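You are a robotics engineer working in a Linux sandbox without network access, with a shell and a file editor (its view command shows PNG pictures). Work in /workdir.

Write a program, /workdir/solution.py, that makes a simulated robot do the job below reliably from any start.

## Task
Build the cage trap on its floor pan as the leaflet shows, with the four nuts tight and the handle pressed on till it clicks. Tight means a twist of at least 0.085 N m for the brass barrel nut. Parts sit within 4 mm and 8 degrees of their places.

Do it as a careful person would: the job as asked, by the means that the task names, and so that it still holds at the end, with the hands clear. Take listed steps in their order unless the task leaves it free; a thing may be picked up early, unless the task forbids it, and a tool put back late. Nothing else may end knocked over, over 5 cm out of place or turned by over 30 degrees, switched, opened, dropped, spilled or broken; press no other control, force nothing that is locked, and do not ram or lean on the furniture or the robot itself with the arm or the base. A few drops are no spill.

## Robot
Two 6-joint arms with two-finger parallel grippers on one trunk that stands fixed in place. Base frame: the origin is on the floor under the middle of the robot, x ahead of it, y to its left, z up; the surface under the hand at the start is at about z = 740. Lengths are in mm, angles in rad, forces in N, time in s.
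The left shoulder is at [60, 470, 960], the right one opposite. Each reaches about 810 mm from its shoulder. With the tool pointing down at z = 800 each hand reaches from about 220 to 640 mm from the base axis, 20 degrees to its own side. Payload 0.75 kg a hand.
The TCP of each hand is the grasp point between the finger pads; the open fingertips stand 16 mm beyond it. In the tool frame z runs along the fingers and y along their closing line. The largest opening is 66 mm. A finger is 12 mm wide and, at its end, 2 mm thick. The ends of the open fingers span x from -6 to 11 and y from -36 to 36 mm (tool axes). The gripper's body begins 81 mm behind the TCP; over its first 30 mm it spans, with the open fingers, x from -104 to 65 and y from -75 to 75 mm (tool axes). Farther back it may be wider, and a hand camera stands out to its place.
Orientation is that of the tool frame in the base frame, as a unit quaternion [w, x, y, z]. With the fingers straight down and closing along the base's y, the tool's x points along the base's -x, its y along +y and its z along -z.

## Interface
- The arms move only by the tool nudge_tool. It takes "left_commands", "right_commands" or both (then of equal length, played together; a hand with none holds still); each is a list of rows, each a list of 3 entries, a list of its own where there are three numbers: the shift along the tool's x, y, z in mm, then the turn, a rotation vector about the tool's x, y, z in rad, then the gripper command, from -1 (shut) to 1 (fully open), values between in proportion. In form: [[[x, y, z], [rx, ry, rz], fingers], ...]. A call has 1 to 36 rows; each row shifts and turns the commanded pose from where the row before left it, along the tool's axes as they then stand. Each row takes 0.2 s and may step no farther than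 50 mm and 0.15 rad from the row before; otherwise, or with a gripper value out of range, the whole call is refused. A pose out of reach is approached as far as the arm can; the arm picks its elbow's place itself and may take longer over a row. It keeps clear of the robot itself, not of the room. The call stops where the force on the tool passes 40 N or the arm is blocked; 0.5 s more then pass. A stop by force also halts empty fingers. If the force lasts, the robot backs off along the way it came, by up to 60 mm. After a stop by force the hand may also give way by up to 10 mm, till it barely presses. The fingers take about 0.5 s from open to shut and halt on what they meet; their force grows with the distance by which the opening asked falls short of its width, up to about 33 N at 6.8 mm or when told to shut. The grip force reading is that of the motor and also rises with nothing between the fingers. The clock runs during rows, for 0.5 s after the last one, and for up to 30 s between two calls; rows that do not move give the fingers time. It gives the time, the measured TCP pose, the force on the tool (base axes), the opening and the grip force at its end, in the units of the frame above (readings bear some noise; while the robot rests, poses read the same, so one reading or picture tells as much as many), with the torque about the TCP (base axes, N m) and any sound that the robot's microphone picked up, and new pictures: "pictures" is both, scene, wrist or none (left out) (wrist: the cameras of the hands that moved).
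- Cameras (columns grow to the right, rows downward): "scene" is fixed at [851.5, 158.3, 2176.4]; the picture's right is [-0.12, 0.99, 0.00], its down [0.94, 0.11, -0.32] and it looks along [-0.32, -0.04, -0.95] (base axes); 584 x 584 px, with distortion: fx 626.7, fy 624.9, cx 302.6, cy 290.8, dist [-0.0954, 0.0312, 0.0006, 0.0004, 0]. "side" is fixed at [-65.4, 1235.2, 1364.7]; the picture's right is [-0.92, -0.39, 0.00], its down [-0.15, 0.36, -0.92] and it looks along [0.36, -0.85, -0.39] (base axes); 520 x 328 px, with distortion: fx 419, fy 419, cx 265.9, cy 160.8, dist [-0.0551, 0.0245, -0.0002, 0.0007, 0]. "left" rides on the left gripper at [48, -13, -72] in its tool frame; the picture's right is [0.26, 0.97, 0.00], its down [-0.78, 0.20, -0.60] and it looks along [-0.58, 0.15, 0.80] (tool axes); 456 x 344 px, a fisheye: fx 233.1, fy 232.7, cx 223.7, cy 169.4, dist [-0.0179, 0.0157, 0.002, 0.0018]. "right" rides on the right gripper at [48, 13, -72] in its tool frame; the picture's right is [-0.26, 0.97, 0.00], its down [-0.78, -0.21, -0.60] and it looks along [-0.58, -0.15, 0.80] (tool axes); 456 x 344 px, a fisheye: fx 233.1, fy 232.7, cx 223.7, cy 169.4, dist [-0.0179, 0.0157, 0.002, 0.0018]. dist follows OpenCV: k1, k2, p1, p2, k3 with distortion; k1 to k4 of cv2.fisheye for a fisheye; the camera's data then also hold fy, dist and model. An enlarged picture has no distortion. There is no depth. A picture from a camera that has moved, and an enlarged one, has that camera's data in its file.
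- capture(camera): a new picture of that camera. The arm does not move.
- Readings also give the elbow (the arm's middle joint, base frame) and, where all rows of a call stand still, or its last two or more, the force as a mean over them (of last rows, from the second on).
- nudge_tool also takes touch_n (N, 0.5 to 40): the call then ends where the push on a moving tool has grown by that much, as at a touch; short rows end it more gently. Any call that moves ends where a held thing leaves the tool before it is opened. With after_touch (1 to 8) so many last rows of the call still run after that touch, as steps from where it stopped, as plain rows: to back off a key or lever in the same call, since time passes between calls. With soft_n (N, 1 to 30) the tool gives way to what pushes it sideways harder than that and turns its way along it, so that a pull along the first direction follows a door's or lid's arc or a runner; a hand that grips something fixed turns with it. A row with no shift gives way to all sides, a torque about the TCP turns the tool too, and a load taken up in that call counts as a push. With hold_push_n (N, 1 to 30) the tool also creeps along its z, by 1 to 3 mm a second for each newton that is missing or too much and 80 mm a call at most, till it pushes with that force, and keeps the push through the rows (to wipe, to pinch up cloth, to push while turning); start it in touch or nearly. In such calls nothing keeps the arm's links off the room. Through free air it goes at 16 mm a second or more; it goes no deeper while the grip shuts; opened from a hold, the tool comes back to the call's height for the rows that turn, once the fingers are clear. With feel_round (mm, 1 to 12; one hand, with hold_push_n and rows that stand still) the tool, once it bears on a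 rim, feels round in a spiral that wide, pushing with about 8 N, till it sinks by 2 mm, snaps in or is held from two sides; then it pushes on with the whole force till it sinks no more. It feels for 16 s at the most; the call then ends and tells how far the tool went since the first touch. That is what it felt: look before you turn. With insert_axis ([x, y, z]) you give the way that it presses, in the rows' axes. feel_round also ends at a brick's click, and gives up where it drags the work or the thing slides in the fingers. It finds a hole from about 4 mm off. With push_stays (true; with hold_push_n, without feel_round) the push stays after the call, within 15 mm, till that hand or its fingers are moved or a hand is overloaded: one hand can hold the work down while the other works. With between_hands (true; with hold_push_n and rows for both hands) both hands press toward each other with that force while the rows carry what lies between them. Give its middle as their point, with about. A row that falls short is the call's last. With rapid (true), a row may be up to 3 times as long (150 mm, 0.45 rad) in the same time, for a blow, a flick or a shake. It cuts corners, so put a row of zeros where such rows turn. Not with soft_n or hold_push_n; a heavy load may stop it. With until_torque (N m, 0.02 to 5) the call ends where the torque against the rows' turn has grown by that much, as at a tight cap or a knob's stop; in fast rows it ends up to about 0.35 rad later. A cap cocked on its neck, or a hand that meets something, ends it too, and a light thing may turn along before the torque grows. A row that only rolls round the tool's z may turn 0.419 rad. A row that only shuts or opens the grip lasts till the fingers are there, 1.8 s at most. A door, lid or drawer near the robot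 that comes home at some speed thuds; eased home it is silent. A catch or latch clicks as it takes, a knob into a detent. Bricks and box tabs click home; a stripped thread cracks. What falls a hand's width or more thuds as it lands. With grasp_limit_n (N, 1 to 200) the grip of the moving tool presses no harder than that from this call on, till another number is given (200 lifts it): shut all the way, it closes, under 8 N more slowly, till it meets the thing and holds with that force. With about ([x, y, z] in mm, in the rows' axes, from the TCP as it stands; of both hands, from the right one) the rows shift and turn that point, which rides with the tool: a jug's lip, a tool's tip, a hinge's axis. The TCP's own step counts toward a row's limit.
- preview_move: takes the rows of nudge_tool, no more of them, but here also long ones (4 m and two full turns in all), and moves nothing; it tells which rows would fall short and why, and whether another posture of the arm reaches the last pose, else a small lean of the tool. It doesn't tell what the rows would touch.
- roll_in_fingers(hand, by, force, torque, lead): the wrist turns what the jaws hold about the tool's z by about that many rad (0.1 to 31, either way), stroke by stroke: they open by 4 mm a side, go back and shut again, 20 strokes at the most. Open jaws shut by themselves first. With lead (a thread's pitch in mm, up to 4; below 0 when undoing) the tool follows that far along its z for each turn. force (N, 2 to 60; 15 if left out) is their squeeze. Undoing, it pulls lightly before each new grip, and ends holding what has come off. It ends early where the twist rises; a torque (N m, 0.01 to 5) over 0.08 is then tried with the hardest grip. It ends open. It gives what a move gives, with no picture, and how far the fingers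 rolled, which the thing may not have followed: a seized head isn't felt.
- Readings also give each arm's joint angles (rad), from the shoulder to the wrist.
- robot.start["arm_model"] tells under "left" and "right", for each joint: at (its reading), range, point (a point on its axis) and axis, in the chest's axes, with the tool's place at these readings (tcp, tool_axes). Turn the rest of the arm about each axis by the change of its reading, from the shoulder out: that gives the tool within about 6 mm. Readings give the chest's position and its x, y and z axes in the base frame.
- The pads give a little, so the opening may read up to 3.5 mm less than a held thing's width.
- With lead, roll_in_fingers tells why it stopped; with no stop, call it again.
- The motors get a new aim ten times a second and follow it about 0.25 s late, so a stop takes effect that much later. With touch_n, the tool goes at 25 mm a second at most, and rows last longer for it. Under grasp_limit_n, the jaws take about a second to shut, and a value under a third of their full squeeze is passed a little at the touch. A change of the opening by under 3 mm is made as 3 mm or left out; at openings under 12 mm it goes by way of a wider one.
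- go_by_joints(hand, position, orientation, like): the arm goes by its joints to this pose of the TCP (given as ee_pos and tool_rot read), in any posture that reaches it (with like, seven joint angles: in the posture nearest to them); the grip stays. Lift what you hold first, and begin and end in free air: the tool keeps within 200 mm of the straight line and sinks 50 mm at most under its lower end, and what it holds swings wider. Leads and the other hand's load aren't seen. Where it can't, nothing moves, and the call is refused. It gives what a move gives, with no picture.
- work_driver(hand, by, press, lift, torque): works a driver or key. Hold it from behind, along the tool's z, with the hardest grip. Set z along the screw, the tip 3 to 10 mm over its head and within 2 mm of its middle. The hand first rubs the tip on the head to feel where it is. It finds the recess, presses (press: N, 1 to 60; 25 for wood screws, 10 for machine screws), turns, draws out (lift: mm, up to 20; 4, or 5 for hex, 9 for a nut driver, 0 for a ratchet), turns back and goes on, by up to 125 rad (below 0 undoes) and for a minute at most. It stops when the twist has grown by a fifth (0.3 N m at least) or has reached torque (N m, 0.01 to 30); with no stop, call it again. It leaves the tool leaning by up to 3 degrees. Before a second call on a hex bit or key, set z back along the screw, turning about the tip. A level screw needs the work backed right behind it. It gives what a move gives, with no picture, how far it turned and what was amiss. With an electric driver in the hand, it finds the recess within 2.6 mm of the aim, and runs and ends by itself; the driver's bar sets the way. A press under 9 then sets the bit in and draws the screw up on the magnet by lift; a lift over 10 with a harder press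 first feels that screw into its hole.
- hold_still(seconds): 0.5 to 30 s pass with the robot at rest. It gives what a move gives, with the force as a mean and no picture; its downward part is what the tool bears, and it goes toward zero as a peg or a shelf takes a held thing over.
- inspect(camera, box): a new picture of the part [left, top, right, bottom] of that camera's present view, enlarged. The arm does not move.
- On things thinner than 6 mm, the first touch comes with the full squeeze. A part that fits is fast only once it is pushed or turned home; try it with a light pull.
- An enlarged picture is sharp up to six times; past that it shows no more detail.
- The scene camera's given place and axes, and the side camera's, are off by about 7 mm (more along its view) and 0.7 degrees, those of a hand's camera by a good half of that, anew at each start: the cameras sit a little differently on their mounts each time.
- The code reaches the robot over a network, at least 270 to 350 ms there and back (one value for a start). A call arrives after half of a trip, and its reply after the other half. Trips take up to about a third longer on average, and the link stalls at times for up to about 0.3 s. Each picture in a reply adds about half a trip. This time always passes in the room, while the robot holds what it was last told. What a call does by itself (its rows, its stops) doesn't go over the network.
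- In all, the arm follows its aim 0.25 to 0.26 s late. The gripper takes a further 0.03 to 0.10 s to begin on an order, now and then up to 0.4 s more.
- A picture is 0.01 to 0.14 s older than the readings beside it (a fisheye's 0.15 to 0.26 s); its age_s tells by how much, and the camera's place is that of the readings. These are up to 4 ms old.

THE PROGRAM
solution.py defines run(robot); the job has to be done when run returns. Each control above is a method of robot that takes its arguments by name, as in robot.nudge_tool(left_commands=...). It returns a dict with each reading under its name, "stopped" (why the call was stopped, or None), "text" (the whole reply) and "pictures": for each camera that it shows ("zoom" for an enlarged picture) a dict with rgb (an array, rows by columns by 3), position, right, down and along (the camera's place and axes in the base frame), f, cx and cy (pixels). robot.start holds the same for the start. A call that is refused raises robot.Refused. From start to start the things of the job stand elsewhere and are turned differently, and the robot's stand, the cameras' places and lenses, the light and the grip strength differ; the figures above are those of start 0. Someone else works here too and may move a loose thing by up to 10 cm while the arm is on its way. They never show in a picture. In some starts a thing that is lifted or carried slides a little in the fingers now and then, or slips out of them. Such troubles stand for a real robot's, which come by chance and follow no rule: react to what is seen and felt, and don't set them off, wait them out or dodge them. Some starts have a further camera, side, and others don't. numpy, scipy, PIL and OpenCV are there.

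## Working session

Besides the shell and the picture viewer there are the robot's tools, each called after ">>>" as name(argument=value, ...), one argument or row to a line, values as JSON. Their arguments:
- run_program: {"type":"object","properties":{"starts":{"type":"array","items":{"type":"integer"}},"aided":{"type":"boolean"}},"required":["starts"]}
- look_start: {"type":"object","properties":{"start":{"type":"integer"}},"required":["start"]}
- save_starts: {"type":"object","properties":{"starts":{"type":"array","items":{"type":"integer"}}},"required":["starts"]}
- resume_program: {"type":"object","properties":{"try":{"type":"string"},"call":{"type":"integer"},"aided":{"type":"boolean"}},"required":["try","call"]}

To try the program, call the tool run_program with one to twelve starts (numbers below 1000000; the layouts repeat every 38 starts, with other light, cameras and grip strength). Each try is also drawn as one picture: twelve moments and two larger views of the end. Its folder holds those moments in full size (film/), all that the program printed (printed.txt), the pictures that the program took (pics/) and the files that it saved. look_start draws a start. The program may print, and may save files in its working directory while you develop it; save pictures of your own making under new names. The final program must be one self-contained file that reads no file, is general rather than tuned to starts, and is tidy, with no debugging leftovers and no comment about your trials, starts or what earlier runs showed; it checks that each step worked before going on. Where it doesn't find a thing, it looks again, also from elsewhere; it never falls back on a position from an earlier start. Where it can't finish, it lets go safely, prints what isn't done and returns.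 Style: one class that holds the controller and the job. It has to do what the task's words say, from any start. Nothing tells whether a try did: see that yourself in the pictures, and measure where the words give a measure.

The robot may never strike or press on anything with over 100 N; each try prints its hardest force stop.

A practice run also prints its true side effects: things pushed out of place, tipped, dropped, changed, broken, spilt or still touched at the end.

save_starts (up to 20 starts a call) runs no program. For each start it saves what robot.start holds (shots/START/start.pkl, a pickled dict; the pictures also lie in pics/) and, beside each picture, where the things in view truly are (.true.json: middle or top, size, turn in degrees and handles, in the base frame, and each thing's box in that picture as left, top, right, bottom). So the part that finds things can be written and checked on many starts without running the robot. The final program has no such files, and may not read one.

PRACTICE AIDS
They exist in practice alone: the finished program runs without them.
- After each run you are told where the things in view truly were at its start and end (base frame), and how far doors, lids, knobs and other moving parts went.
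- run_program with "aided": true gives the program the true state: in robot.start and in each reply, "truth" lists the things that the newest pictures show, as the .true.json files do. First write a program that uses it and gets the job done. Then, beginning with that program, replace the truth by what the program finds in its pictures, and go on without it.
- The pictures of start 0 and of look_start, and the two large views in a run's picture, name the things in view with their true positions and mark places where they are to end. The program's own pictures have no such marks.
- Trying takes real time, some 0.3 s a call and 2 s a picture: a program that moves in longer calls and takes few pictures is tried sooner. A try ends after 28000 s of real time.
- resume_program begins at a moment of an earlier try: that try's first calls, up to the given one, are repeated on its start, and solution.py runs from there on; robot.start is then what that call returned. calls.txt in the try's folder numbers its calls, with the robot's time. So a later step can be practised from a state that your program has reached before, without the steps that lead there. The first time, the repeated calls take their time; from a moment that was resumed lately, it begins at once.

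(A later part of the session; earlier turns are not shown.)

```bash
cd /workdir && cat src/e_calib.py src/f_find.py src/g_plan.py
```

```text
    def find_jig(self):
        """Swings the arms aside, searches the table for the jig and moves the origin of all poses to it."""
        for arm in self.arms:
            self.synchronise(arm, np.array([0.8 * arm.side, -0.25, 1.85, 0, 1.5, 0]))
        middle = shift([550, 0, 740 - TABLE])
        steps = grid(np.arange(-200, 201, 10), np.arange(-300, 301, 10), [0], [0], [0], np.arange(-0.4, 0.41, 0.04))
        for camera in self.fixed * 2:
            view = self.look(camera, apply(middle, self.jig.shape.corners), 200)
            lines = [self.outline(view, self.jig.shape, middle, [])]
            motions = motion(steps, middle[:3, 3])
            scores = np.concatenate([self.rate(lines, batch, 2, 300) for batch in np.array_split(motions, 60)])
            guess = motions[scores.argmax()] @ middle
            fit = self.align([view], self.jig.shape, guess, spread([10, 10, 20], 0.02), [])
            if fit.match > 0.45:
                break
        else:
            raise RuntimeError("the jig is not to be seen")
        eye = camera.base[:3, 3]
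        yaw = np.arctan2(fit.pose[Y, X], fit.pose[X, X])
        to_kit = shift(apply(inv(fit.pose), eye)) @ turn(Z, -yaw) @ shift(-eye)
        self.scenery = ROOM + placed(to_kit, STAND)
        for camera in self.cameras.values():
            camera.base = camera.nominal_base = to_kit @ camera.nominal_base

    def vantages(self, arm, target, ranges, elevations, count=1500):
        """Random postures from which the hand's camera has a point ahead of the fingers."""
        draw = self.random.uniform
        sights = (shift(target) @ turn(Z, draw(-np.pi, np.pi, count)) @ turn(Y, np.pi / 2 + draw(*elevations, count))
                  @ rise(-draw(*ranges, count)) @ turn(Z, draw(-np.pi, np.pi, count)))
        postures = self.solve(arm, sights @ turn(X, -0.38) @ inv(arm.mount))
        return postures[self.leeway(postures) > 0.1]

    def calibrate(self, arm):
        """Looks at the pan from postures that tell most about the arm's errors, till these are known."""
        pan = grid((-85, 85), (-145, 145), (0, 100))
        for _ in range(20):
            if len(arm.sightings) == 9:
                return
            postures = self.vantages(arm, [0, 0, 30], (250, 380), (0.6, 1.5))[:80]
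            doubts = np.array([self.camera_doubt(arm, joints) for joints in postures])
            worth = np.linalg.slogdet(doubts + 4 * JITTER)[1] - 0.6 * abs(postures - arm.joints).max(1)
            margin = 50.0 if len(arm.sightings) < 3 else 25.0
            for joints in postures[np.argsort(-worth)]:
                room = self.clearance(arm, joints, self.obstacles(arm), WIDE, limit=margin + 1)[0]
                if room > margin and self.route(arm, joints, margin):
                    self.travel(arm, joints, margin=margin)
                    self.register([self.look(arm, pan)])
                    break
        raise RuntimeError(f"the {arm.name} arm could not be calibrated")


    # ------------------------------------------------------------ finding parts

    def observe(self, part, cameras, prior, pivot=None):
        """Updates a part's pose from new pictures; False if they don't show it near where it should be."""
        views, solids, best = self.pictures(cameras, apply(part.pose, part.shape.corners)), self.kit_solids(part), None
        for scale in (1, 10, 60):
            fit = self.align(views, part.shape, part.pose, scale * prior, solids, pivot)
            if not best or fit.match * min(fit.count / max(best.count, 1), 1) > best.match + 0.06:
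                best = fit
            if best.match > 0.66:
                break
        if best.match > SURE_MATCH and best.count > 30:
            part.pose = best.pose
        return part.pose is best.pose

    def colours(self, view, points):
        """A view's colours at these points; black outside it."""
        pixels = np.float32(self.project(view, points)).reshape(-1, points.shape[-2], 2)
        return cv2.remap(view.image, pixels, None, cv2.INTER_LINEAR).reshape(points.shape)

    def has_colour(self, view, points, colour):
        red, green, blue = np.moveaxis(self.colours(view, points) * view.camera.balance, -1, 0)
        low, high = np.transpose(colour)
        measures = np.stack([(red + 3) / (green + 3), (green + 3) / (blue + 3), green], -1)
        return ((measures > low) & (measures < high)).all(-1)

    def spots(self, views, form):
        """The places on the board and round it where the views agree on a part's colour."""
        xs, ys = np.arange(-240, 190, 2), np.arange(-490, 490, 2)
        points = grid(xs, ys, [0]).reshape(len(xs), len(ys), 3)
        points[..., Z] = ground(points) + min(form.middle[Z], 13)
        for view in views:
            board = self.colours(view, points)[points[..., Z] > 0]
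            if board.any(1).sum() > 3000:
                view.camera.balance = BOARD_COLOUR / np.median(board[board.any(1)], axis=0)
        masks = np.array([self.has_colour(view, points, form.colour) for view in views])
        cells = masks.any(0)
        known = grown(self.kit_solids(), 1.5)
        seen = np.array([self.colours(view, points).any(2)[cells]
                         & ~hidden(known + view.arms, points[cells], view.pose[:3, 3]) for view in views])
        cover, spots = np.zeros(cells.shape), []
        cover[cells] = (masks[:, cells] & seen).sum(0) / (seen.sum(0) + 0.5)
        cover = cv2.GaussianBlur(cover, (0, 0), 2)
        while cover.max() > 0.25 and len(spots) < 8:
            spots.append(points[np.unravel_index(cover.argmax(), cover.shape)])
            cover[norm(points - spots[-1], axis=2) < 12 + 0.5 * np.ptp(form.paint, axis=0).max()] = 0
        return spots

    def coloured_share(self, views, form, poses):
        """How much of a part has its colour in the views, for each pose."""
        shares = [self.has_colour(view, apply(poses, form.paint[::2]), form.colour).mean(-1) for view in views]
        return np.sort(shares, axis=0)[-2:].mean(0)

    def recognise(self, views, form, spot):
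        """The best fit of a part that rests somehow near a spot."""
        reach, solids, guesses = 9 + 0.35 * np.ptp(form.paint, axis=0).max(), self.kit_solids(), []
        offsets = grid(*[np.linspace(-reach, reach, 27)] * 2, [0])
        for rest in form.rests:
            pose = shift(spot - apply(rest, form.paint.mean(0))) @ rest
            points = apply(pose, form.skin)
            points = points[np.argsort(points[:, Z])[:len(points) // 2:1 + len(points) // 60]] + offsets[:, None]
            motions = shift(offsets) @ rise((ground(points) - points[..., Z]).max(1))
            motions = motions[np.argsort(-self.coloured_share(views, form, motions @ pose))[:120]]
            scores = self.rate([self.outline(view, form, pose, []) for view in views], motions, 2, 80)
            guesses.append((scores.max(), motions[scores.argmax()] @ pose))
        fits = [self.align(views, form, pose, self.resting_prior(pose), solids)
                for _, pose in sorted(guesses, key=lambda guess: -guess[0])[:2 + len(guesses) // 25]]
        for fit in fits:
            fit.match *= min(1, self.coloured_share(views, form, fit.pose) / 0.5, fit.count / 40)
        return max(fits, key=lambda fit: fit.match * fit.count ** 0.3 * (1.06 if is_upright(fit.pose) else 1))

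    @staticmethod
    def resting_prior(pose):
        return spread([2, 2, 0.15], [0.003, 0.003, 0.06]) if is_upright(pose) else spread(2, 0.09)

    def survey(self, cameras):
        """Looks over the board for the parts whose places are not known, and closely where one may be."""
        tiles, views = [grid((-250, 190), (y - 170, y + 170), (0, 30)) for y in (-320, 0, 320)], []
        for camera in cameras:
            own = [view for view in (self.look(camera, tile) for tile in tiles) if view]
            views += own if own and self.register(own) else []
        for form in {part.shape.name: part.shape for part in self.parts if part.pose is None}.values():
            for spot in self.spots(views, form):
                missing = [part for part in self.parts if part.shape is form and part.pose is None]
                close = self.pictures(cameras, spot[None], 12 + np.ptp(form.corners, axis=0).max()) if missing else []
                if close and (fit := self.recognise(close, form, spot)).match > FOUND_MATCH:
                    missing[0].pose = fit.pose

    def seek(self, form):
        """Searches from ever new standpoints till a spare part of this shape is found."""
        for attempt in range(5):
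            if self.spares(form):
                return
            for arm in self.arms:
                if attempt:
                    self.watch(arm, grid((-200, 120), arm.side * np.array([0, 400]), [20]), self.random.normal(size=3),
                               (380, 520), (0.7, 1.4), stay=False)
                else:
                    self.park(arm)
            self.survey(self.fixed[:1 + attempt] + self.arms)
        if not self.spares(form):
            raise RuntimeError(f"no {form.name} is to be seen")

    def spares(self, form=None):
        """The parts, or those of one shape, that have been found and are in no seat yet."""
        return [part for part in self.parts if part.shape is (form or part.shape) and part.pose is not None
                and not any(seat.part is part for seat in self.seats)]

    def watch(self, arm, points, axis, ranges=(220, 400), elevations=(0.15, 0.8), keep_off=(), stay=True):
        """Brings an idle arm's camera to where it sees these points well, if possible along an axis."""
        other, target = self.other(arm), points.mean(0)
        screens = self.kit_solids(other.held) + self.arm_solids(other)
        solids = self.obstacles(arm) + [each for joints in keep_off for each in self.arm_solids(other, joints)]
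        postures = np.r_[[arm.joints], self.vantages(arm, target, ranges, elevations, 3000)[:50]]
        cameras = self.camera_pose(arm, postures)
        sights = target - cameras[:, :3, 3]
        worth = np.array([1 - hidden(screens, points, eye).mean() for eye in cameras[:, :3, 3]])
        worth *= (0.7 + abs(unit(sights) @ unit(axis))) * np.minimum(380 / norm(sights, axis=1), 1)
        worth[0] *= 1.5 * stay * (unit(sights[0]) @ (cameras[0] @ turn(X, 0.38))[:3, Z] > 0.95)
        for joints in postures[np.argsort(0.1 * abs(postures - arm.joints).max(1) - worth)]:
            if self.clearance(arm, joints, solids, WIDE, limit=26)[0] < 25:
                continue
            if (joints == arm.joints).all():
                return
            if stops := self.route(arm, joints, attempts=10):
                self.traverse(arm, stops, WIDE)
                return
        self.park(arm)

    # ------------------------------------------------------------ planning

    def holder(self, part):
        return next((arm for arm in self.arms if arm.held is part), None)

    @staticmethod
    def stations(tools, lift):
        """The tool's poses on its way in to a grip, and up again with the part."""
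        return np.stack([tools @ rise(-BACK), tools @ rise(-BACK / 3), tools, rise(lift / 3) @ tools, rise(lift) @ tools])

    @staticmethod
    def lift(place):
        return 0 if place.aloft else place.entry + HOVER

    @staticmethod
    def goals(seat):
        """The places at which a part may be let go so as to end in a seat."""
        return [Record(pose=rise(drop) @ seat.pose @ like, entry=seat.entry - drop, aloft=False, drop=drop,
                       cost=drop / 8, seat=seat) for like in seat.shape.likes for drop in seat.shape.drops]

    def efforts(self, form, places, holds, lean, slack=0.0):
        """How awkward each arm finds each grasp at each place; infinite if it takes more lean or leaves less slack."""
        poses = np.array([hold.pose for hold in holds])
        tools = np.array([place.pose for place in places])[:, None] @ poses
        entries, costs = np.transpose([(place.entry, place.cost) for place in places])[..., None]
        off_centre = norm((apply(poses, PINCH) - form.middle)[:, :2], axis=1)
        costs = costs + [hold.cost for hold in holds] + off_centre / 100 + tools[..., Z, Z] + 1
        efforts = np.full((2,) + costs.shape, np.inf)
        some = (tools[..., Z, :3] @ skin(PALM, 999).T).min(-1) + tools[..., Z, 3] > TABLE
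        for arm, effort in zip(self.arms * int(some.any()), efforts):
            stations = np.stack([tools[some], (rise(entries + 4) @ tools)[some]])
            leeway = self.leeway(self.solve(arm, stations, lean)).min(0)
            strain = 0.15 / np.clip(leeway + 0.05, 0.05, 0.6) + shortfall(inv(arm.base) @ stations).max(0).clip(0) / 4
            effort[some] = np.where(leeway > slack, costs[some] + strain, np.inf)
        return efforts

    def fits(self, arm, form, place, hold, play, solids):
        """Whether the arm has room among solids to take or leave a part at a place, its jaws this much wider."""
        solids = solids + placed(place.pose, form.solids * (not form.hollow))
        postures = self.solve(arm, self.stations(place.pose @ hold.pose, self.lift(place)))
        return self.leeway(postures).min() > -0.01 and all(
            self.clearance(arm, some, solids, hold.width + play, limit=1).min() > hold.room
            for some in (postures[2], postures))

    def can_pass(self, form, place, *grips):
        """Whether two arms can hold a part at once, and each come and go, without touching."""
        for moving, still in itertools.permutations(grips):
            solids = self.arm_solids(still.arm, self.solve(still.arm, place.pose @ still.hold.pose), still.hold.width)
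            if not self.fits(moving.arm, form, place, moving.hold, 20, grown(solids, 4)):
                return False
        return True

    def stopovers(self, part, count=120):
        """Random free places where a part can change its grasp: on the board, or in the air between the arms."""
        draw, form, solids = self.random.uniform, part.shape, self.kit_solids(part)[1:]
        headings, middle = turn(Z, draw(0, 2 * np.pi, count)), (self.arms[0].base + self.arms[1].base)[:3, 3] / 2
        tilts = turn(Y, draw(-2, 2, count) * (np.arange(count) % 2)) @ turn(Z, draw(0, 2 * np.pi, count))
        flying = shift(middle + draw((230, -130, 20), (390, 130, 110), (count, 3))) @ headings @ tilts @ shift(-form.middle)
        standing = shift(draw((-175, -400, 0), (-20, 210, 0), (count, 3))) @ headings
        kinds = [(flying, True, 0, 40)] + [(standing, False, 0, 14)] * (not form.slotted)
        if side := np.round(part.pose[Z, X]) * (not form.slotted):
            kinds.append((standing @ rise(2 - (side * form.corners[:, X]).min()) @ turn(Y, -side * np.pi / 2), False, 2, 20))
        return [Record(pose=pose, entry=0, aloft=aloft, drop=drop, seat=None, cost=least / gap + drop)
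                for poses, aloft, drop, least in kinds for pose in poses
                if (gap := distance(solids, apply(pose, form.skin[::1 + len(form.skin) // 400]), 50.0).min()) > least]

    def improvise(self, arm, part, solids):
        """Grasps for a part that lies cramped or far away: the usual ones, shifted and skewed bit by bit till they fit."""
        solids = solids + placed(part.pose, part.shape.solids * (not part.shape.hollow))
        limits, found = np.array([4, 2, 3.5, 0.5, 0.2, 0.4]), []

        def rate(holds, steps):
            """The score and the room of each varied grasp."""
            tools = part.pose @ np.array([hold.pose for hold in holds]) @ motion(steps * limits, PINCH)
            postures = self.solve(arm, self.stations(tools, self.lift(part))[[0, 1, 2, 4]])
            lack = shortfall(inv(arm.base) @ tools).clip(0) / 8 + 60 * (0.03 - self.leeway(postures).min(0)).clip(0)
            room, near = np.full(lack.shape, -99.0), lack < 28
            if near.any():
                room[near] = self.clearance(arm, postures[:, near].reshape(-1, 6), solids, holds[0].width + min(PLAYS),
                                            limit=1).reshape(4, -1).min(0)
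            return np.stack([room - lack - (steps ** 2).sum(-1), room], -1)

        for _, holds in itertools.groupby(part.shape.grasps, lambda hold: hold.width):
            holds = list(holds)
            steps = np.zeros((len(holds), 6))
            ratings = rate(holds, steps)
            for count in (30, 24, 20, 16, 13, 11, 10, 9, 8, 8, 8, 8):
                best = np.argsort(-ratings[:, 0])[:count]
                holds = [holds[k] for k in best]
                tries = np.clip(steps[best] + self.random.normal(0, count / 70, (6, len(best), 6)), -1, 1)
                steps, ratings = np.r_[[steps[best]], tries], np.r_[[ratings[best]], rate(holds, tries)]
                winners = ratings[..., 0].argmax(0), np.arange(len(best))
                steps, ratings = steps[winners], ratings[winners]
            for hold, step, room in zip(holds, steps, (ratings[:, 1] - 0.8).clip(-5.5, 0)):
                askew = varied(hold, pose=hold.pose @ motion(step * limits, PINCH), room=room,
                               cost=hold.cost + 3 * step @ step - 2 * room)
                found.append(varied(askew, pose=hold.pose @ motion(step * limits * IN_PADS, PINCH), approach=askew))
        return found

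    def plan(self, part, goals, detour=3.0, makeshifts=None):
        """A part's next move toward one of the goals, or None; it goes to a stopover if that saves this much effort."""
        form, holder, solids, room = part.shape, self.holder(part), self.kit_solids(part) + self.scenery, {}
        holds = form.grasps + ([varied(form.grasps[0], pose=inv(holder.grip), width=holder.width)] if holder else makeshifts or [])
        if holder:
            starts = np.full((2, len(holds), 1), np.inf)
            starts[int(holder is self.arms[1]), -1] = 0
        else:
            starts = self.efforts(form, [part], list(map(approach, holds)), LEAN)[:, 0, :, None] + list(PLAYS.values())
        starts += self.whim * self.random.random((2, len(holds), 1))
        ends = self.efforts(form, goals, holds, form.lean).transpose(0, 2, 1)

        def has_room(a, hold, place, play):
            key = (a, play, hold.width, *(place.pose @ hold.pose).round(2).flat)
            if key not in room:
                room[key] = self.fits(self.arms[a], form, place, hold, play, solids)
            return room[key]

        @functools.cache
        def can_start(a, g, p):
            return holder or has_room(a, approach(holds[g]), part, list(PLAYS)[p])

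        def can_end(a, g, k):
            return has_room(a, holds[g], goals[k], 10)

        def grips(costs, works, count):
            """The easiest grip that works, or so many of them, above all those that suit the way the part lies."""
            found, tools = {}, part.pose @ np.array([hold.pose for hold in holds])[:, None]
            luck = self.random.exponential(1.5, (2, len(holds), 1)) + 8 * abs(tools[..., Z, Y]) + tools[..., Z, Z].clip(-0.6)
            for a, g, k in ranked(costs + (count > 1) * luck):
                if len(found) < count and (a, g) not in found and works(a, g, k):
                    found[a, g] = Record(arm=self.arms[a], hold=holds[g], cost=costs[a, g, k])
            return list(found.values())

        first = grips(starts, can_start, 1)
        if makeshifts is None and not (first and first[0].cost < 6):
            return self.plan(part, goals, detour, [hold for arm in self.arms for hold in self.improvise(arm, part, solids)])
        last = first and grips(ends, can_end, 1)
        if not last:
            return None
        direct = next((Record(part=part, arm=self.arms[a], hold=holds[g], place=goals[k], cost=starts[a, g, p] + ends[a, g, k])
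                       for a, g, p, k in ranked(starts[..., None] + ends[:, :, None])
                       if can_start(a, g, p) and can_end(a, g, k)), None)
        cost = first[0].cost + last[0].cost + detour
        if direct and direct.cost < cost:
            return direct
        move = self.plan_stopover(part, grips(starts, can_start, 70), grips(ends, can_end, 70), solids)
        return varied(move, cost=cost) if move else direct

    def plan_stopover(self, part, firsts, seconds, solids):
        """The move to the best place where one of the first grips can change to one of the second, or None."""
        form, places, legs, hands, sides = part.shape, self.stopovers(part), [], [], []
        for grips in (firsts, seconds):
            holds = [grip.hold for grip in grips]
            sides.append(np.array([int(grip.arm is self.arms[1]) for grip in grips]))
            legs.append(self.efforts(form, places, holds, 0, 0.15)[sides[-1], :, np.arange(len(grips))].T
                        + [2 * grip.cost for grip in grips])
            hands.append(apply(np.array([hold.pose for hold in holds]), PINCH - grid([0], [0], (0, 40, 110))))
        gaps = (norm(hands[0][:, None] - hands[1], axis=-1) / (22, 55, 150)).min(-1)
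        costs = legs[0][:, :, None] + legs[1][:, None]
        costs[[place.aloft for place in places]] += np.where((gaps > 1) & (sides[0][:, None] != sides[1]), 4 / (1 + gaps), np.inf)

        @functools.cache
        def has_room(v, leg, k):
            grip = (firsts, seconds)[leg][k]
            return self.fits(grip.arm, form, places[v], grip.hold, 16, solids)

        passes = ((places[v], firsts[g], seconds[h]) for v, g, h in ranked(costs + self.random.exponential(1, costs.shape))[:20000]
                  if has_room(v, 0, g) and has_room(v, 1, h))
        for place, first, second in itertools.islice(passes, 1500):
            if not place.aloft or self.can_pass(form, place, first, second):
                return Record(part=part, arm=first.arm, hold=first.hold, place=place, next_hold=second.hold)
        return None

    def plan_aside(self, part):
        """The next move that brings a part to a handy place: back into its rack, or onto the board before the pan."""
        places = [place for place in self.stopovers(part, 400)
                  if not (place.aloft or place.drop) and place.pose[X, 3] < -125 and place.pose[Y, 3] < 50][:40]
        return self.plan(part, places + [varied(part.home, seat=None)] if part.home else places, 10)
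```

```bash
cd /workdir && cat src/h_job.py dev/harness.py dev/job.py; cat tools/lg.sh
```

```text
    # ------------------------------------------------------------ handling

    def make_way(self, arm, postures):
        """Parks the other arm if it is idle and near these postures."""
        other = self.other(arm)
        if not other.held and self.clearance(arm, postures, self.arm_solids(other), WIDE, limit=21).min() < 20:
            self.park(other)

    def take(self, arm, part, hold):
        """Looks at a part from close by, then shuts the fingers on it."""
        giver, solids, expected = self.holder(part), self.kit_solids(part) + self.scenery, part.pose @ approach(hold).pose
        play = next((play for play in PLAYS if self.fits(arm, part.shape, part, approach(hold), play, solids)), 12)
        postures = self.solve(arm, self.stations(expected, 0))
        self.make_way(arm, postures)
        self.travel(arm, postures[0], hold.width + play)
        prior = spread(2, 0.04) if giver or part.entry else self.resting_prior(part.pose)
        if (giver or not self.observe(part, [arm], prior)) and not self.observe(part, self.fixed + self.arms, prior):
            if not giver:
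                part.pose, part.entry = None, 0
            raise RuntimeError(f"the {part.shape.name} is not where it was")
        goal = part.pose @ approach(hold).pose
        if not is_near(expected, goal, 10, 0.15):
            if giver:
                giver.grip = inv(self.tool(giver)) @ part.pose
            raise RuntimeError(f"the {part.shape.name} has shifted")
        self.glide(arm, goal @ rise(-25))
        self.glide(arm, goal, 10)
        self.settle(arm, goal, 1.6)
        self.shut(arm, hold.width, part.shape.squeeze)
        # The pads centre and square the part; it keeps only its offset in their plane.
        offset = between(shift(PINCH), inv(self.tool(arm)) @ goal @ shift(PINCH)) * IN_PADS
        arm.held, arm.grip, arm.width = part, motion(offset, PINCH) @ inv(hold.pose), hold.width

    def gauge(self, arm):
        """Measures how the held part sits in the fingers."""
        part, tool = arm.held, self.tool(arm)
        axes = np.kron(np.eye(2), tool[:3, :3])
        prior = axes @ spread([1.5, 0.5, 1.5], [0.008, 0.04, 0.012]) @ axes.T
        if not any(self.observe(part, cameras, prior, apply(tool, PINCH)) for cameras in (self.arms, self.arms + self.fixed)):
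            raise RuntimeError(f"the {part.shape.name} is not to be seen in the {arm.name} hand")
        arm.grip = inv(self.tool(arm)) @ part.pose

    def feel_round(self, arm, goal, radius):
        """Circles and twists the held part a little round a pose, so that it finds its way in."""
        time = np.linspace(0, 1, 14)[1:]
        angle = self.random.uniform(0, 2 * np.pi) + 13 * time
        twist = np.sin(0.6 * angle) / max(abs(arm.held.shape.corners[:, :2]).max(), 30)
        steps = radius * np.sqrt(abs(np.sin(np.pi * time)))[:, None] * np.c_[
            np.cos(angle), np.sin(angle), np.zeros((len(time), 3)), twist]
        self.follow(arm, self.solve(arm, motion(steps, goal[:3, 3]) @ goal @ inv(arm.grip)), touching=True)

    def offer(self, arm, place):
        """Brings the held part to its entry; a panel's corners go on into their grooves, one after the other."""
        form, entry = arm.held.shape, rise(place.entry) @ place.pose
        poses = [rise(3) @ entry]
        if form.slotted:
            across, first, second = np.transpose([(-2.5, 4, 14), (-2.5, -0.5, 9.5), (-2.5, -5, 5), (0, -5.5, 4.5),
                                                  (2, -6, 4), (2, -6.5, 0), (2, -7, -3.5), (1, -8, -7), (0, -9, -9)])
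            poses = (entry @ shift(np.c_[across, 0 * across, (first + second) / 2])
                     @ turn(Y, (second - first) / np.ptp(form.corners[:, X])))
        tools = poses @ inv(arm.grip)
        self.glide(arm, tools[0], 8)
        if place.entry:
            self.settle(arm, tools[0], np.array([1, 1, 2.5]) + 0.5 * form.slotted, apply(arm.grip, form.corners[::2]))
        if form.slotted:
            self.follow(arm, self.solve(arm, tools[1:]), touching=True)

    def lower(self, arm, place):
        """Lowers the held part into its place, feeling round where it sticks."""
        part, stalls, checked = arm.held, 0, place.entry < 13

        def height():
            return part.pose[Z, 3] - place.pose[Z, 3]

        def check():
            self.gauge(arm)
            if not is_near(rise(height()) @ place.pose, part.pose, 3.5 + 8 * (height() > place.entry - 6), 0.1 + part.shape.lean):
                raise RuntimeError(f"the {part.shape.name} has missed its way in")

        while height() > 2.2:
            inside = height() < place.entry - 6
            if inside and not checked:
                check()
                checked = True
            aim = max(height() - (15 if inside else 6), 0 if place.drop else -2.8)
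            self.glide(arm, rise(aim) @ place.pose @ inv(arm.grip), 8, touching=True)
            if height() > max(aim + (5 if inside and aim > 0 else 2.8), 2.2):
                stalls += 1
                if stalls > 7:
                    raise RuntimeError(f"the {part.shape.name} sticks {height():.0f} mm above its place")
                check()
                self.feel_round(arm, rise(max(height() - 3, aim)) @ place.pose, 1.2 + 0.4 * stalls)

    def put(self, arm, place):
        """Puts the held part into a place, lets go and checks that it is there."""
        part, entered = arm.held, self.is_entered(arm.held, place)
        postures = self.solve(arm, self.stations(place.pose @ inv(arm.grip), self.lift(place)))
        self.make_way(arm, postures)
        if not entered:
            self.travel(arm, postures[-1])
        self.watch(self.other(arm), apply(part.pose, part.shape.paint), self.tool(arm)[:3, Y], keep_off=postures[:3:2])
        self.gauge(arm)
        self.clicked = False
        try:
            if entered:
                self.glide(arm, rise(part.pose[Z, 3] - place.pose[Z, 3]) @ place.pose @ inv(arm.grip), touching=True)
            else:
                self.offer(arm, place)
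            self.lower(arm, place)
            if place.seat and part.shape.name == "handle":
                self.press(arm, place)
        except RuntimeError:
            if arm.held:
                self.follow(arm, arm.joints[None], touching=True)
                self.glide(arm, rise(place.pose[Z, 3] + self.lift(place) - part.pose[Z, 3]) @ self.tool(arm), touching=True)
            raise
        self.loosen(arm, arm.width + 10)
        part.pose, part.entry = rise(-place.drop) @ place.pose, place.entry + place.drop
        self.back_off(arm)
        if not self.observe(part, self.arms, spread([1, 1, 1 + place.drop / 8], 0.015)):
            raise RuntimeError(f"the {part.shape.name} is not to be seen where it was put")
        if place.seat:
            if not is_near(rise(-place.drop) @ place.pose, part.pose, *SEATED):
                raise RuntimeError(f"the {part.shape.name} does not sit as it should")
            place.seat.part = part

    @staticmethod
    def is_entered(part, place):
        """Whether a part is already on the rod or in the grooves that lead to a place."""
        offset = between(place.pose, part.pose)
        return (norm(offset[:2]) < 2.5 and offset[Z] < place.entry - 8
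                and norm(part.pose[:3, Z] - place.pose[:3, Z]) < 0.04)

    def press(self, arm, place):
        """Pushes the held part straight down, harder and harder, till it clicks."""
        for force in (8, 14, 20, 26, 32):
            if not self.clicked:
                posture = self.solve(arm, rise(arm.held.pose[Z, 3] - place.pose[Z, 3]) @ place.pose @ inv(arm.grip))
                torque = gravity_torque(posture, -force / 9.81)
                push = np.clip(5 * (torque - gravity_torque(posture, 0)), -1, 1)
                with contextlib.suppress(RuntimeError):  # a stop by force may come with the click
                    self.send(arm, np.linspace(arm.command, posture - SAG * torque - push * STICTION, 4)[1:])
        if not self.clicked:
            raise RuntimeError(f"the {arm.held.shape.name} has not clicked")

    def carry(self, move):
        """Makes a planned move: takes the part up if need be, then puts it down or hands it over."""
        part, arm = move.part, move.arm
        if not arm.held:
            self.take(arm, part, move.hold)
            self.glide(arm, rise(5 if self.is_entered(part, move.place) else self.lift(part)) @ self.tool(arm), touching=True)
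            part.entry = 0
        if move.place.aloft:
            posture = self.solve(arm, move.place.pose @ inv(arm.grip))
            self.make_way(arm, posture)
            self.travel(arm, posture)
            self.take(self.other(arm), part, move.next_hold)
            self.loosen(arm, arm.width + 14)
            self.back_off(arm)
        else:
            self.put(arm, move.place)

    # ------------------------------------------------------------ nuts

    def best_stroke(self, seat):
        """The arm, the grasp and the angles of the clockwise stroke round a nut that turns it fastest."""
        solids, strokes = self.kit_solids() + self.scenery, []
        for arm, hold in itertools.product(self.arms, grasps(14, [(0, 0, 10.5)], [0], 60, depth=1)):
            angles = -np.arange(0, 4 * np.pi, 0.4 / (1 + 2.5 * abs(hold.pose[X, Z])))
            postures = self.solve(arm, seat @ turn(Z, angles) @ hold.pose, 0)
            free = (self.leeway(postures) > 0.08) & (abs(np.diff(postures, axis=0, prepend=9)).max(1) < 0.6)
            if free.any():
                free[free] = self.clearance(arm, postures[free], solids, 26, limit=1) > 0
            for is_free, run in itertools.groupby(range(len(free)), free.__getitem__):
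                if is_free and (span := np.ptp(run := angles[list(run)])) > 0.8:
                    strokes.append((span / (len(run) + 9), arm, hold, run))
        if not strokes:
            raise RuntimeError("no hand can turn the nut")
        return max(strokes, key=lambda stroke: stroke[0])[1:]

    def wring(self, arm, tools):
        """Turns a nut through these tool poses with the hardest grip, and tells whether it has resisted.

        A tight nut shows in the twist about its axis, and in the jaws riding up and down on its knurls.
        """
        self.settle(arm, tools[0], 1.3)
        self.shut(arm, 14, 200)
        twists, openings = [], []
        for tool in tools[1:]:
            self.follow(arm, self.solve(arm, tool)[None], touching=True)
            force, torque = (self.reply[arm.name + key] for key in ("_ft_force", "_wrist_torque"))
            twists.append((torque - np.cross(tool[:3, :3] @ PINCH, force) / 1000)[Z])
            openings.append(arm.opening)
        self.follow(arm, self.solve(arm, tools[-2::-1]), 26, waits=(1, 0))
        return max(twists) > TIGHT and np.ptp(openings) > 0.35 and min(openings) > 11

    def tighten(self, part, rod):
        """Runs a nut down its rod in strokes with a light grip, then turns it tight."""
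        seat = shift([*rod, NUT_SEAT])
        arm, hold, angles = self.best_stroke(seat)
        tools, span = seat @ turn(Z, angles) @ hold.pose, np.ptp(angles)
        postures = self.solve(arm, tools[::2])

        def measure():
            self.observe(part, self.arms, spread([0.4, 0.4, 1.5], 0.01))
            return apply(part.pose, part.shape.middle)[Z] - part.shape.middle[Z] - NUT_SEAT

        self.make_way(arm, postures)
        self.travel(arm, self.solve(arm, rise(30) @ tools[0]), 26)
        self.watch(self.other(arm), apply(rise(12) @ part.pose, part.shape.corners), np.zeros(3), elevations=(0.1, 0.45),
                   keep_off=postures)
        self.glide(arm, rise(height := measure()) @ tools[0], 10)
        tight = False
        for _ in range(14):
            self.settle(arm, rise(max(height, 0)) @ tools[0], 2)
            for _ in range(int(np.ceil(np.clip(2 * np.pi * height / PITCH, 2, 9) / span))):
                heights = np.maximum(height + (angles - angles[0]) * PITCH / (2 * np.pi), 0)
                stroke, height = self.solve(arm, rise(heights - 0.5) @ tools), heights[-1]
                self.follow(arm, stroke[1:], 0, touching=True, waits=(1, 0), grasp_limit_n=8)
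                self.follow(arm, stroke[-2::-1], 26, waits=(1, 0))
            height = measure()
            if tight := height < 0.8 and self.wring(arm, seat @ turn(Z, angles[0] - np.linspace(0, 0.8, 8)) @ hold.pose):
                break
        self.glide(arm, rise(30) @ self.tool(arm))
        if not tight:
            raise RuntimeError("the nut does not get tight")

    # ------------------------------------------------------------ the job

    def prepare(self):
        self.find_jig()
        for arm in self.arms:
            self.calibrate(arm)
            self.park(arm)
        self.survey(self.fixed[:1] + self.arms)

    def is_cut_off(self, part):
        """Whether the trap, once built, would keep the hands from a loose part."""
        if part.home or distance([TRAP], part.pose[None, :3, 3], 150.0)[0] > 140:
            return False
        seat, scenery = next(seat for seat in self.seats[::-1] if seat.shape is part.shape), self.scenery
        self.scenery = scenery + [TRAP]
        move = self.plan(part, self.goals(seat), makeshifts=[])
        self.scenery = scenery
        return not move or move.cost > 5

    def next_move(self, seat):
        """The move that best brings on the filling of a seat, or clears the way for it."""
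        spares = self.spares(seat.shape)
        in_the_way = [arm.held for arm in self.arms if arm.held and arm.held.shape is not seat.shape]
        if seat.shape.name == "corner post" and len(spares) == len(RODS) and seat.moves < 8:
            in_the_way += [part for part in self.spares() if not self.holder(part) and self.is_cut_off(part)]
        held = [part for part in spares if self.holder(part)]
        move = None if held else next(filter(None, map(self.plan_aside, in_the_way)), None)
        if not move:
            detour = -10 if held and seat.failures % 3 == 2 and seat.just_failed else 3 + 2 * seat.moves
            moves = filter(None, (self.plan(part, self.goals(seat), detour) for part in held or spares))
            move = min(moves, key=lambda move: move.cost - 9 * self.is_entered(move.part, seat), default=None)
        move = move or next(filter(None, map(self.plan_aside, held or spares)), None)
        if not move:
            raise RuntimeError(f"there is no way to bring the {seat.shape.name} to its place")
        return move

    def advance(self, seat):
        """Takes the next step toward having a seat's part fast in it."""
        if not seat.part:
            self.seek(seat.shape)
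            self.carry(self.next_move(seat))
            return
        if seat.shape.name == "nut":
            self.tighten(seat.part, seat.pose[:2, 3])
        seat.done = True

    def recover(self):
        """Takes stock after a failed step: what has left a hand has to be sought anew, and empty hands draw back."""
        for arm in self.arms:
            if arm.held and arm.opening < max(arm.width - 6, 0.9):
                lost, arm.held = arm.held, None
                lost.pose, lost.entry = lost.pose if self.holder(lost) else None, 0
            if not arm.held and not arm.jaws:
                self.loosen(arm, arm.opening + 10)
            if not arm.held and self.clearance(arm, arm.joints, self.obstacles(arm), arm.opening)[0] < 8:
                self.back_off(arm)

    def assemble(self):
        """Fills the seats in their order, trying again after whatever goes wrong."""
        while seat := next((seat for seat in self.seats if not seat.done), None):
            if seat.failures > 6 or seat.moves > 16:
                raise RuntimeError(f"the {seat.shape.name} does not get to its place")
            self.whim = 0.5 * seat.failures
            try:
                self.advance(seat)
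                seat.moves, seat.just_failed = seat.moves + 1, False
            except RuntimeError as error:
                print(f"Trying again, since {error}.")
                seat.failures, seat.just_failed = seat.failures + 1, True
                with contextlib.suppress(RuntimeError):
                    self.recover()

    def build(self):
        try:
            self.prepare()
            self.assemble()
        except (RuntimeError, self.robot.Refused) as error:
            print(f"Stopped, since {error}. Not done: {', '.join(seat.shape.name for seat in self.seats if not seat.done)}.")
        for arm in self.arms:
            self.park(arm)


def run(robot):
    TrapBuilder(robot).build()
import os, pickle, time, traceback, sys
np.set_printoptions(precision=2, suppress=True, linewidth=200)
START = int(os.getcwd().rsplit('start', 1)[1].split('_')[0]) if 'start' in os.getcwd() else -1


class Proxy:
    def __init__(self, robot):
        self._r = robot; self.start = robot.start; self.Refused = robot.Refused; self.n = 0; self.t = 0; self.truth = robot.start.get('truth')
        self.f = open('replies.txt', 'w')

    def __getattr__(self, k):
        def call(**kw):
            r = getattr(self._r, k)(**kw); self.n += 1; self.t = r.get('t', self.t)
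            if r.get('truth'): self.truth = r['truth']
            extra = [l for l in r['text'].split('\n') if l and not l.startswith(('left_', 'right_', 't:', 'chest', 'truth'))]
            self.f.write(f"{self.n} {k} t={self.t} {' | '.join(extra)[:600]}\n"); self.f.flush()
            if k != 'inspect' and (r['stopped'] or any(w in r['text'] for w in ('ound', 'click', 'thud', 'crack'))): log('SOUND', r['stopped'], [l[:200] for l in extra])
            return r
        return call


LOG = open('log.txt', 'w'); T0 = time.time(); PX = None
def log(*a):
    print(f"[{PX.n if PX else 0} t{PX.t if PX else 0:.0f} w{time.time()-T0:.0f}]", *[round(float(x), 2) if isinstance(x, (float, np.floating)) else x for x in a], file=LOG, flush=True)


class Dev(TrapBuilder):
    shot = 0

    def __init__(self, robot):
        global PX
        PX = Proxy(robot)
        super().__init__(PX)

    def draw(self, views, form, pose, solids, tag, before=None):
        ims = []
        state = self.random.bit_generator.state
        for v in views:
            im = np.ascontiguousarray(v.image[:, :, ::-1].astype(np.uint8))
            if form is not None:
                for p, col in ((before, (255, 255, 0)), (pose, (0, 0, 255))):
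                    if p is not None:
                        for u, w in self.outline(v, form, p, solids).pixels: cv2.circle(im, (int(u * 16), int(w * 16)), 10, col, -1, cv2.LINE_AA, 4)
            cv2.putText(im, f'{PX.n} {tag} {v.camera.name}', (3, 12), 0, .45, (0, 255, 255), 1)
            ims.append(cv2.resize(im, (456 * im.shape[1] // im.shape[0], 456), interpolation=cv2.INTER_AREA))
        self.random.bit_generator.state = state
        os.makedirs('dbg', exist_ok=True); Dev.shot += 1
        if ims: cv2.imwrite(f'dbg/{PX.n:04d}_{Dev.shot:03d}_{tag.split()[0]}.jpg', np.hstack(ims), [1, 88])

    def register(self, views):
        p0 = views[0].pose; ok = super().register(views); f = self.lastfit
        log('register', views[0].camera.name, ok, 'match', f.match, f.count, 'step', f.step * [1, 1, 1, 1e3, 1e3, 1e3], 'moved', between(p0, views[0].pose) * [1, 1, 1, 1e3, 1e3, 1e3])
        self.draw(views, self.jig.shape, np.eye(4), self.kit_solids(self.jig), 'reg %.2f' % f.match)
        return ok

    def save(self, tag):
        d = {k: v for k, v in vars(self).items() if k not in ('robot', 'lastfit', 'prevfit', 'lastviews')}
        d['reply'] = {k: v for k, v in self.reply.items() if k != 'pictures'}
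        os.makedirs('state', exist_ok=True); pickle.dump(d, open(f'state/{PX.n:04d}_{tag}.pkl', 'wb')); log('saved', tag)

    def load(self, path):
        vars(self).update(pickle.load(open(path, 'rb')))
        forms = {f.name: f for f, _, _ in leaflet()}
        for p in self.parts + self.seats: p.shape = forms[p.shape.name]
        for s, new in zip(self.seats, [s for _, _, seats in leaflet() for s in seats]): vars(s).update(vars(new))
        self.jig.shape = jig(); self.note(self.robot.start)

    def true(self, part):
        """True centre (kit frame) of the nearest like thing."""
        if not PX.truth: return None
        if not hasattr(self, 'origin'):
            o = shift([60, 470, 960])[:3, 3] - self.arms[0].base[:3, 3]
            self.origin = np.r_[np.round((o[:2] - [470, 60]) / 50) * 50 + [470, 60], 758]
        c = [np.array(t.get('centre', t.get('top'))) - self.origin for t in PX.truth if part.shape.name.split()[-1] in t['name']]
        m = apply(part.pose, part.shape.middle)
        return min(c, key=lambda v: norm(v - m)) if c else None

    def force(self, arm):
        return np.array(self.reply[arm.name + '_ft_force']), np.array(self.reply[arm.name + '_wrist_torque'])

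    def pictures(self, *a, **k):
        self.lastviews = super().pictures(*a, **k); return self.lastviews

    def align(self, *a, **k):
        self.prevfit = getattr(self, 'lastfit', None); self.lastfit = super().align(*a, **k); return self.lastfit

    def observe(self, part, cameras, *a, **k):
        p0 = part.pose; ok = super().observe(part, cameras, *a, **k); who = sys._getframe(1).f_code.co_name
        log('observe', who, part.shape.name, ok, 'match', self.prevfit.match, self.lastfit.match, self.lastfit.count, 'step', between(p0 @ shift(part.shape.middle), part.pose @ shift(part.shape.middle)) * MM,
            'at', apply(part.pose, part.shape.middle), 'true', self.true(part))
        self.draw(self.lastviews, part.shape, part.pose, self.kit_solids(part), f'{who} {part.shape.name} {self.prevfit.match:.2f} {self.lastfit.match:.2f}')
        return ok

    def survey(self, cameras):
        super().survey(cameras)
        for p in self.parts:
            if not p.home: log('  part', p.shape.name, None if p.pose is None else (p.pose[:3, 3], p.pose[:3, 2]))

    def next_move(self, seat):
        t = time.process_time(); m = super().next_move(seat)
        log('PLAN', m.part.shape.name, m.arm.name, 'pinch', apply(m.hold.pose, PINCH), 'z', (m.part.pose @ m.hold.pose)[:3, 2], '->', 'air' if m.place.aloft else '', m.place.pose[:3, 3],
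            (m.place.pose @ m.hold.pose)[:3, 2], 'q', self.solve(m.arm, m.place.pose @ m.hold.pose), 'drop', m.place.drop, 'cost', m.cost, 'room', m.hold.room, 'cpu', time.process_time() - t)
        return m

    def follow(self, arm, postures, *a, **k):
        super().follow(arm, postures, *a, **k)
        who = '<'.join(f.name for f in traceback.extract_stack()[-2:-6:-1] if f.name not in ('advance', 'assemble', 'carry', 'run', 'build'))
        P = shift(PINCH); miss = between(self.tool(arm, postures[-1]) @ P, self.tool(arm) @ P) * MM
        log('   ', arm.name[0], who, len(postures), 'at', apply(self.tool(arm), PINCH), 'miss', miss.round(1), 'F', *self.force(arm), 'o', arm.opening,
            *(('part', arm.held.pose[:3, 3]) if arm.held else ()))

    def shut(self, arm, *a, **k):
        try: super().shut(arm, *a, **k)
        finally: log('shut', arm.name, a, arm.opening, self.reply[arm.name + '_finger_force'], 'F', *self.force(arm))

    def recover(self, *a):
        log('RECOVER', traceback.format_exc().split('\n')[-2]); super().recover(*a)

    def advance(self, seat):
        if not seat.moves and not seat.failures: log('=====', seat.shape.name, seat.pose[:3, 3])
        super().advance(seat)
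        if seat.done: self.save(seat.shape.name.split()[-1])


MM = np.array([1, 1, 1, 1e3, 1e3, 1e3])
def run(robot):
    b = Dev(robot)
    try:
        b.build()
    except Exception:
        log(traceback.format_exc()); print(traceback.format_exc()[-300:])
    log('END')
#!/bin/bash
# lg.sh RUN FROM TO [m]  : log lines between calls; m = with motion lines
awk -v a=$2 -v b=$3 '{n=substr($1,2)+0} n>=a&&n<=b' /workdir/runs/$1/log.txt | { [ -z "$4" ] && grep -v "]     " || cat; } | sed 's/  */ /g; s/\[ /[/g; s/ \]/]/g; s/ w[0-9]*\]/]/; s/\. / /g; s/\.\]/]/g' | cut -c1-${W:-210}
```

```bash
cd /workdir && grep -n "=====" runs/017_start15/log.txt | cut -c1-100; N=$(grep "===== handle" runs/017_start15/log.txt | sed 's/^\[\([0-9]*\).*/\1/'); W=200 tools/lg.sh 017_start15 $N $((N+50)) m
```

```text
49:[80 t92 w238] ===== treadle [ 0.  -7.5  3. ]
66:[97 t156 w274] ===== bait cup [ 0. 82.  3.]
87:[118 t187 w310] ===== bait guard [ 0. 52.  3.]
105:[137 t218 w356] ===== corner post [ 52. 110.   3.]
150:[185 t297 w472] ===== corner post [  52. -110.    3.]
177:[213 t342 w553] ===== corner post [-52. 110.   3.]
207:[246 t399 w668] ===== corner post [ -52. -110.    3.]
232:[272 t443 w751] ===== long panel [52.  0.  7.]
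258:[299 t484 w825] ===== long panel [-52.   0.   7.]
284:[326 t532 w902] ===== end panel [  0. 110.   7.]
310:[353 t575 w962] ===== roof [  0.   0. 108.]
334:[378 t617 w1027] ===== nut [ 52.  110.  116.3]
391:[440 t750 w1312] ===== nut [  52.  -110.   116.3]
512:[569 t1013 w1811] ===== nut [-52.  110.  116.3]
589:[652 t1177 w2061] ===== nut [ -52.  -110.   116.3]
655:[723 t1323 w2276] ===== handle [  0.  20. 128.]
[723 t1323] r glide<tighten 4 at [-54.41 -111.64 152.1] miss [-1.2 -1.6 -0.3 -6 5.2 0.1] F [0.2 0 -2.1] [0.07 0 0] o 26.1
[723 t1323] saved nut
[723 t1323] ===== handle [0 20 128]
[723 t1323] PLAN handle left pinch [0 0 22] z [0.25 0.04 -0.97] -> [0 20 134] [0 -0.26 -0.97] q [-0.7 0.69 1.01 -0.19 1.29 0.84] drop 6.0 cost 1.33 room 0 cpu 0.02
[724 t1328] l traverse<travel<take 17 at [-164.18 30.79 72.25] miss [0.4 -1 1.9 2 -5.5 -1.6] F [0.6 -1.4 1.2] [0.11 0.03 0.04] o 38.0
[725 t1328] observe take handle True match 0.6 0.82 174 step [0.06 -0.13 -0.07 3.57 0.25 1.92] at [-151.8 33.84 14.91] true None
[726 t1330] l glide<take 3 at [-158.6 31.28 46.46] miss [-0.4 -1.3 0.4 -0.6 -6.6 -4.6] F [0 -1.2 1.6] [0.09 0.05 0.06] o 38.0
[727 t1332] l glide<take 4 at [-152.97 35.11 21.03] miss [-1.2 1.3 -0.9 9.1 2.5 1.9] F [-1.3 2.1 0.5] [0.09 0.04 0.05] o 38.0
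[728 t1333] l settle<take 1 at [-150.9 33.68 23.46] miss [0.9 -0.1 1.5 -3.8 2.8 2.8] F [0.5 -3.2 -1.5] [0.13 0.01 0.02] o 38.0
[729 t1334] l settle<take 1 at [-152.16 32.36 21.85] miss [-0.4 -1.4 -0.1 -4.9 -1.3 1.5] F [0.7 -0.8 1.4] [0.08 0.03 0.05] o 38.0
[730 t1335] shut left (18, 200) 16.7 33.3 F [-0.5 0.5 2.4] [-0.12 0.03 -0.02]
[731 t1336] l glide 3 at [-151.59 33 35.98] miss [0.4 0.6 -0.2 5.9 -2.6 2.1] F [-0.2 -0.4 -2.7] [-0.08 -0.03 -0.04] o 16.7 part [-151.07 33.21 14.8]
[732 t1340] r traverse<travel<park<make_way 13 at [-159.73 -534.36 251.66] miss [0.5 -1.4 2.7 -4.5 -6.1 0.2] F [2.7 -0.6 1.8] [-0.01 0.08 -0.05] o 66.1
[733 t1344] l traverse<travel<put 17 at [-0.67 18.66 182.17] miss [-0.7 -1.8 6 -2.6 -10.7 -5.4] F [4.6 -4.4 0.9] [0.12 0.06 0] o 16.7 part [-0.45 18.13 160.99]
[734 t1349] r traverse<watch<put 17 at [-222.1 -18.47 194.08] miss [-1.4 -2.6 -0.1 -6 -2.7 1.6] F [-0.5 -2 1.1] [0.01 -0.03 -0.07] o 66.1
[736 t1349] observe <genexpr> handle True match 0.82 0.74 356 step [0.07 -0.1 0.2 -3.96 -7.29 1.23] at [-0.77 18.18 176.52] true None
[737 t1352] l glide<offer<put 4 at [-1.9 18.26 161.34] miss [-2.2 -2.1 -2.6 3.4 2.9 -3.7] F [0.5 0.8 1.2] [-0.04 0.03 -0.04] o 16.7 part [-2.23 18.02 140.45]
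[738 t1353] l settle<offer<put 1 at [0.75 20.24 164.34] miss [0.5 -0.1 0.5 -1 -2.9 3.3] F [0.7 -1.7 -1.3] [-0.02 -0.12 0.02] o 16.7 part [0.55 19.91 143.45]
[739 t1354] l glide<lower<put 2 at [0.65 20.04 161.1] miss [0.4 -0.3 2.8 -5.1 2.7 4.2] F [1.1 0 9.4] [0.2 0.19 -0.05] o 16.7 part [0.33 19.62 140.21]
[740 t1356] l glide<lower<put 2 at [0.79 19.72 161.07] miss [0.5 -0.6 6 -4.7 -5.5 2] F [-0.2 0.8 13.4] [0.21 0.2 -0.01] o 16.7 part [0.64 19.31 140.18]
[742 t1356] observe <genexpr> handle True match 0.74 0.7 293 step [0.35 -0.66 0.14 -1.17 -5.97 -1.47] at [0.91 18.72 155.27] true None
[743 t1360] l feel_round<lower<put 13 at [-0.98 19.04 159.14] miss [-1.3 -1.6 0.8 4.1 -2.3 -3.1] F [3.5 -3.6 -1.4] [-0.03 0.01 -0.01] o 16.7 part [-1.26 18.48 138.14]
[744 t1362] l glide<lower<put 2 at [-0.93 19.17 155.65] miss [-1.3 -1.5 0.6 0.8 -5 -2.9] F [1.5 -1.2 2.1] [0.12 0.05 -0.02] o 16.7 part [-1.15 18.55 134.65]
[750 t1370] l put 1 at [-2.04 19.02 150.7] miss [-0.1 -0.3 0.5 4.5 -3.5 0.3] F [1.2 -0.5 1.4] [-0.08 0.04 -0.01] o 16.7 part [-2.2 18.61 129.69]
[751 t1371] l glide<put 3 at [-2.76 18.26 177.2] miss [-0.7 -0.8 1.2 0.9 -5.3 -3] F [0.8 0.4 -1.9] [-0.03 -0.08 0.01] o 16.7 part [-2.81 17.87 156.19]
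[751 t1371] RECOVER RuntimeError: the handle has not clicked
[751 t1371] PLAN handle left pinch [0.33 0.64 21] z [-0 -0.25 -0.97] -> [0 20 134] [-0.01 -0.26 -0.97] q [-0.69 0.69 1 -0.2 1.31 0.84] drop 6.0 cost 1.42 room 0 cpu 0.01
[752 t1373] l traverse<travel<put 1 at [-0.27 20.36 177.16] miss [-0.6 -0.3 1.2 6 -5.9 -1.1] F [-1.3 0.9 -0.1] [0.14 0.03 -0.01] o 16.7 part [-0.48 19.85 156.16]
[754 t1373] observe <genexpr> handle True match 0.7 0.75 312 step [0.35 0.44 0.05 -1.78 -3.99 0.24] at [-0.22 20.2 171.16] true None
[755 t1375] l glide<offer<put 3 at [-0.25 19.71 165.74] miss [-0.5 -0.5 1.6 4.6 -5.7 -0.8] F [0.4 -0.9 1.4] [0.11 0.06 -0.06] o 16.7 part [-0.38 19.59 144.63]
[756 t1376] l glide<lower<put 2 at [0.86 20.08 161.33] miss [0.6 -0.1 1.6 -4.6 2.3 0.7] F [1.7 -1.7 4.7] [0.11 0.1 -0.01] o 16.7 part [0.56 19.77 140.22]
[757 t1378] l glide<lower<put 2 at [1.74 19.37 161.22] miss [1.5 -0.8 5.9 -9.4 -0.8 2.2] F [0.8 1.5 10.9] [0.18 0.19 -0.03] o 16.7 part [1.51 18.95 140.11]
[759 t1378] observe <genexpr> handle True match 0.75 0.73 297 step [0.56 -0.15 0.04 0.13 -2.53 1.01] at [2.06 18.94 155.11] true None
[760 t1382] l feel_round<lower<put 13 at [-0.84 19.12 159.35] miss [-1.2 -0.9 1.2 3.5 -0.9 2.6] F [-4.2 3 -0.3] [-0.09 -0.04 0.01] o 16.7 part [-1.14 19.16 138.4]
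[761 t1384] l glide<lower<put 2 at [-0.83 18.87 156.25] miss [-1.1 -1.2 1.3 2.2 -3.8 -2.2] F [1 -1.4 1.5] [0.07 0.12 -0.01] o 16.7 part [-1.07 18.89 135.3]
[767 t1392] l put 1 at [-1.56 18.8 150.79] miss [0.1 -0.3 0.6 -0.2 -2.6 -1.6] F [4.4 -4.5 2.3] [0.03 0 0.01] o 16.7 part [-1.73 18.93 129.84]
[768 t1393] l glide<put 3 at [-2.63 18.6 177.9] miss [-1.1 -0.2 2 2.1 -3.2 -1.2] F [0.4 -0.7 -2] [-0.08 -0.11 0.01] o 16.7 part [-2.73 18.78 156.95]
[768 t1393] RECOVER RuntimeError: the handle has not clicked
[768 t1393] PLAN handle left pinch [0.32 0.03 20.95] z [-0.01 -0.25 -0.97] -> [-171.69 -18.91 0] [-0.26 0.02 -0.97] q [-0.99 0.81 1.25 -0.2 1.26 2.17] drop 0 cost -8.57 room 0 cpu 0.22
[769 t1398] r traverse<travel<park<make_way 17 at [-159.97 -534.93 252.06] miss [0.2 -1.9 3.1 -3.1 -7.8 -3] F [2.3 0.4 0.7] [-0.01 0 -0.01] o 66.1
[770 t1402] l traverse<travel<put 14 at [-173.62 -20.15 37.18] miss [-2 -0.9 1.2 4.9 -7.7 -1.1] F [-0.9 -0.4 1.1] [0.11 0.05 -0.03] o 16.7 part [-173.49 -19.73 16.24]
[771 t1405] r traverse<watch<put 9 at [-175.16 -248.04 123.33] miss [-1.8 -1.4 0.9 -3.1 0.3 3.8] F [0.3 1 1.3] [0.1 0.02 0.07] o 66.1
[773 t1405] observe <genexpr> handle True match 0.73 0.76 314 step [0.15 -0.49 -0.26 13.3 5.5 0.85] at [-173.76 -19.97 30.28] true None
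```

```bash
cd /workdir && grep -i -E "sound|click|thud|left the" runs/017_start*/replies.txt | cut -c1-330 | head -20
```

```text
runs/017_start15/replies.txt:524 nudge_tool t=943.2 right joints allow a turn about the tool's z of: [3.142, -2.793] | stopped in row 6 (right hand): the held thing left the tool; the commanded pose is now the measured one
runs/017_start6/replies.txt:737 nudge_tool t=1331.0 right joints allow a turn about the tool's z of: [3.491, -2.443] | stopped in row 5 (right hand): the held thing left the tool; the commanded pose is now the measured one
runs/017_start6/replies.txt:763 nudge_tool t=1394.1 right joints allow a turn about the tool's z of: [3.491, -2.618] | stopped in row 5 (right hand): the held thing left the tool; the commanded pose is now the measured one
runs/017_start6/replies.txt:773 nudge_tool t=1414.7 right joints allow a turn about the tool's z of: [3.491, -2.443] | stopped in row 5 (right hand): the held thing left the tool; the commanded pose is now the measured one
runs/017_start6/replies.txt:790 nudge_tool t=1459.3 right joints allow a turn about the tool's z of: [3.491, -2.618] | stopped in row 5 (right hand): the held thing left the tool; the commanded pose is now the measured one
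runs/017_start6/replies.txt:802 nudge_tool t=1476.2 right joints allow a turn about the tool's z of: [3.491, -2.443] | stopped in row 5 (right hand): the held thing left the tool; the commanded pose is now the measured one
```

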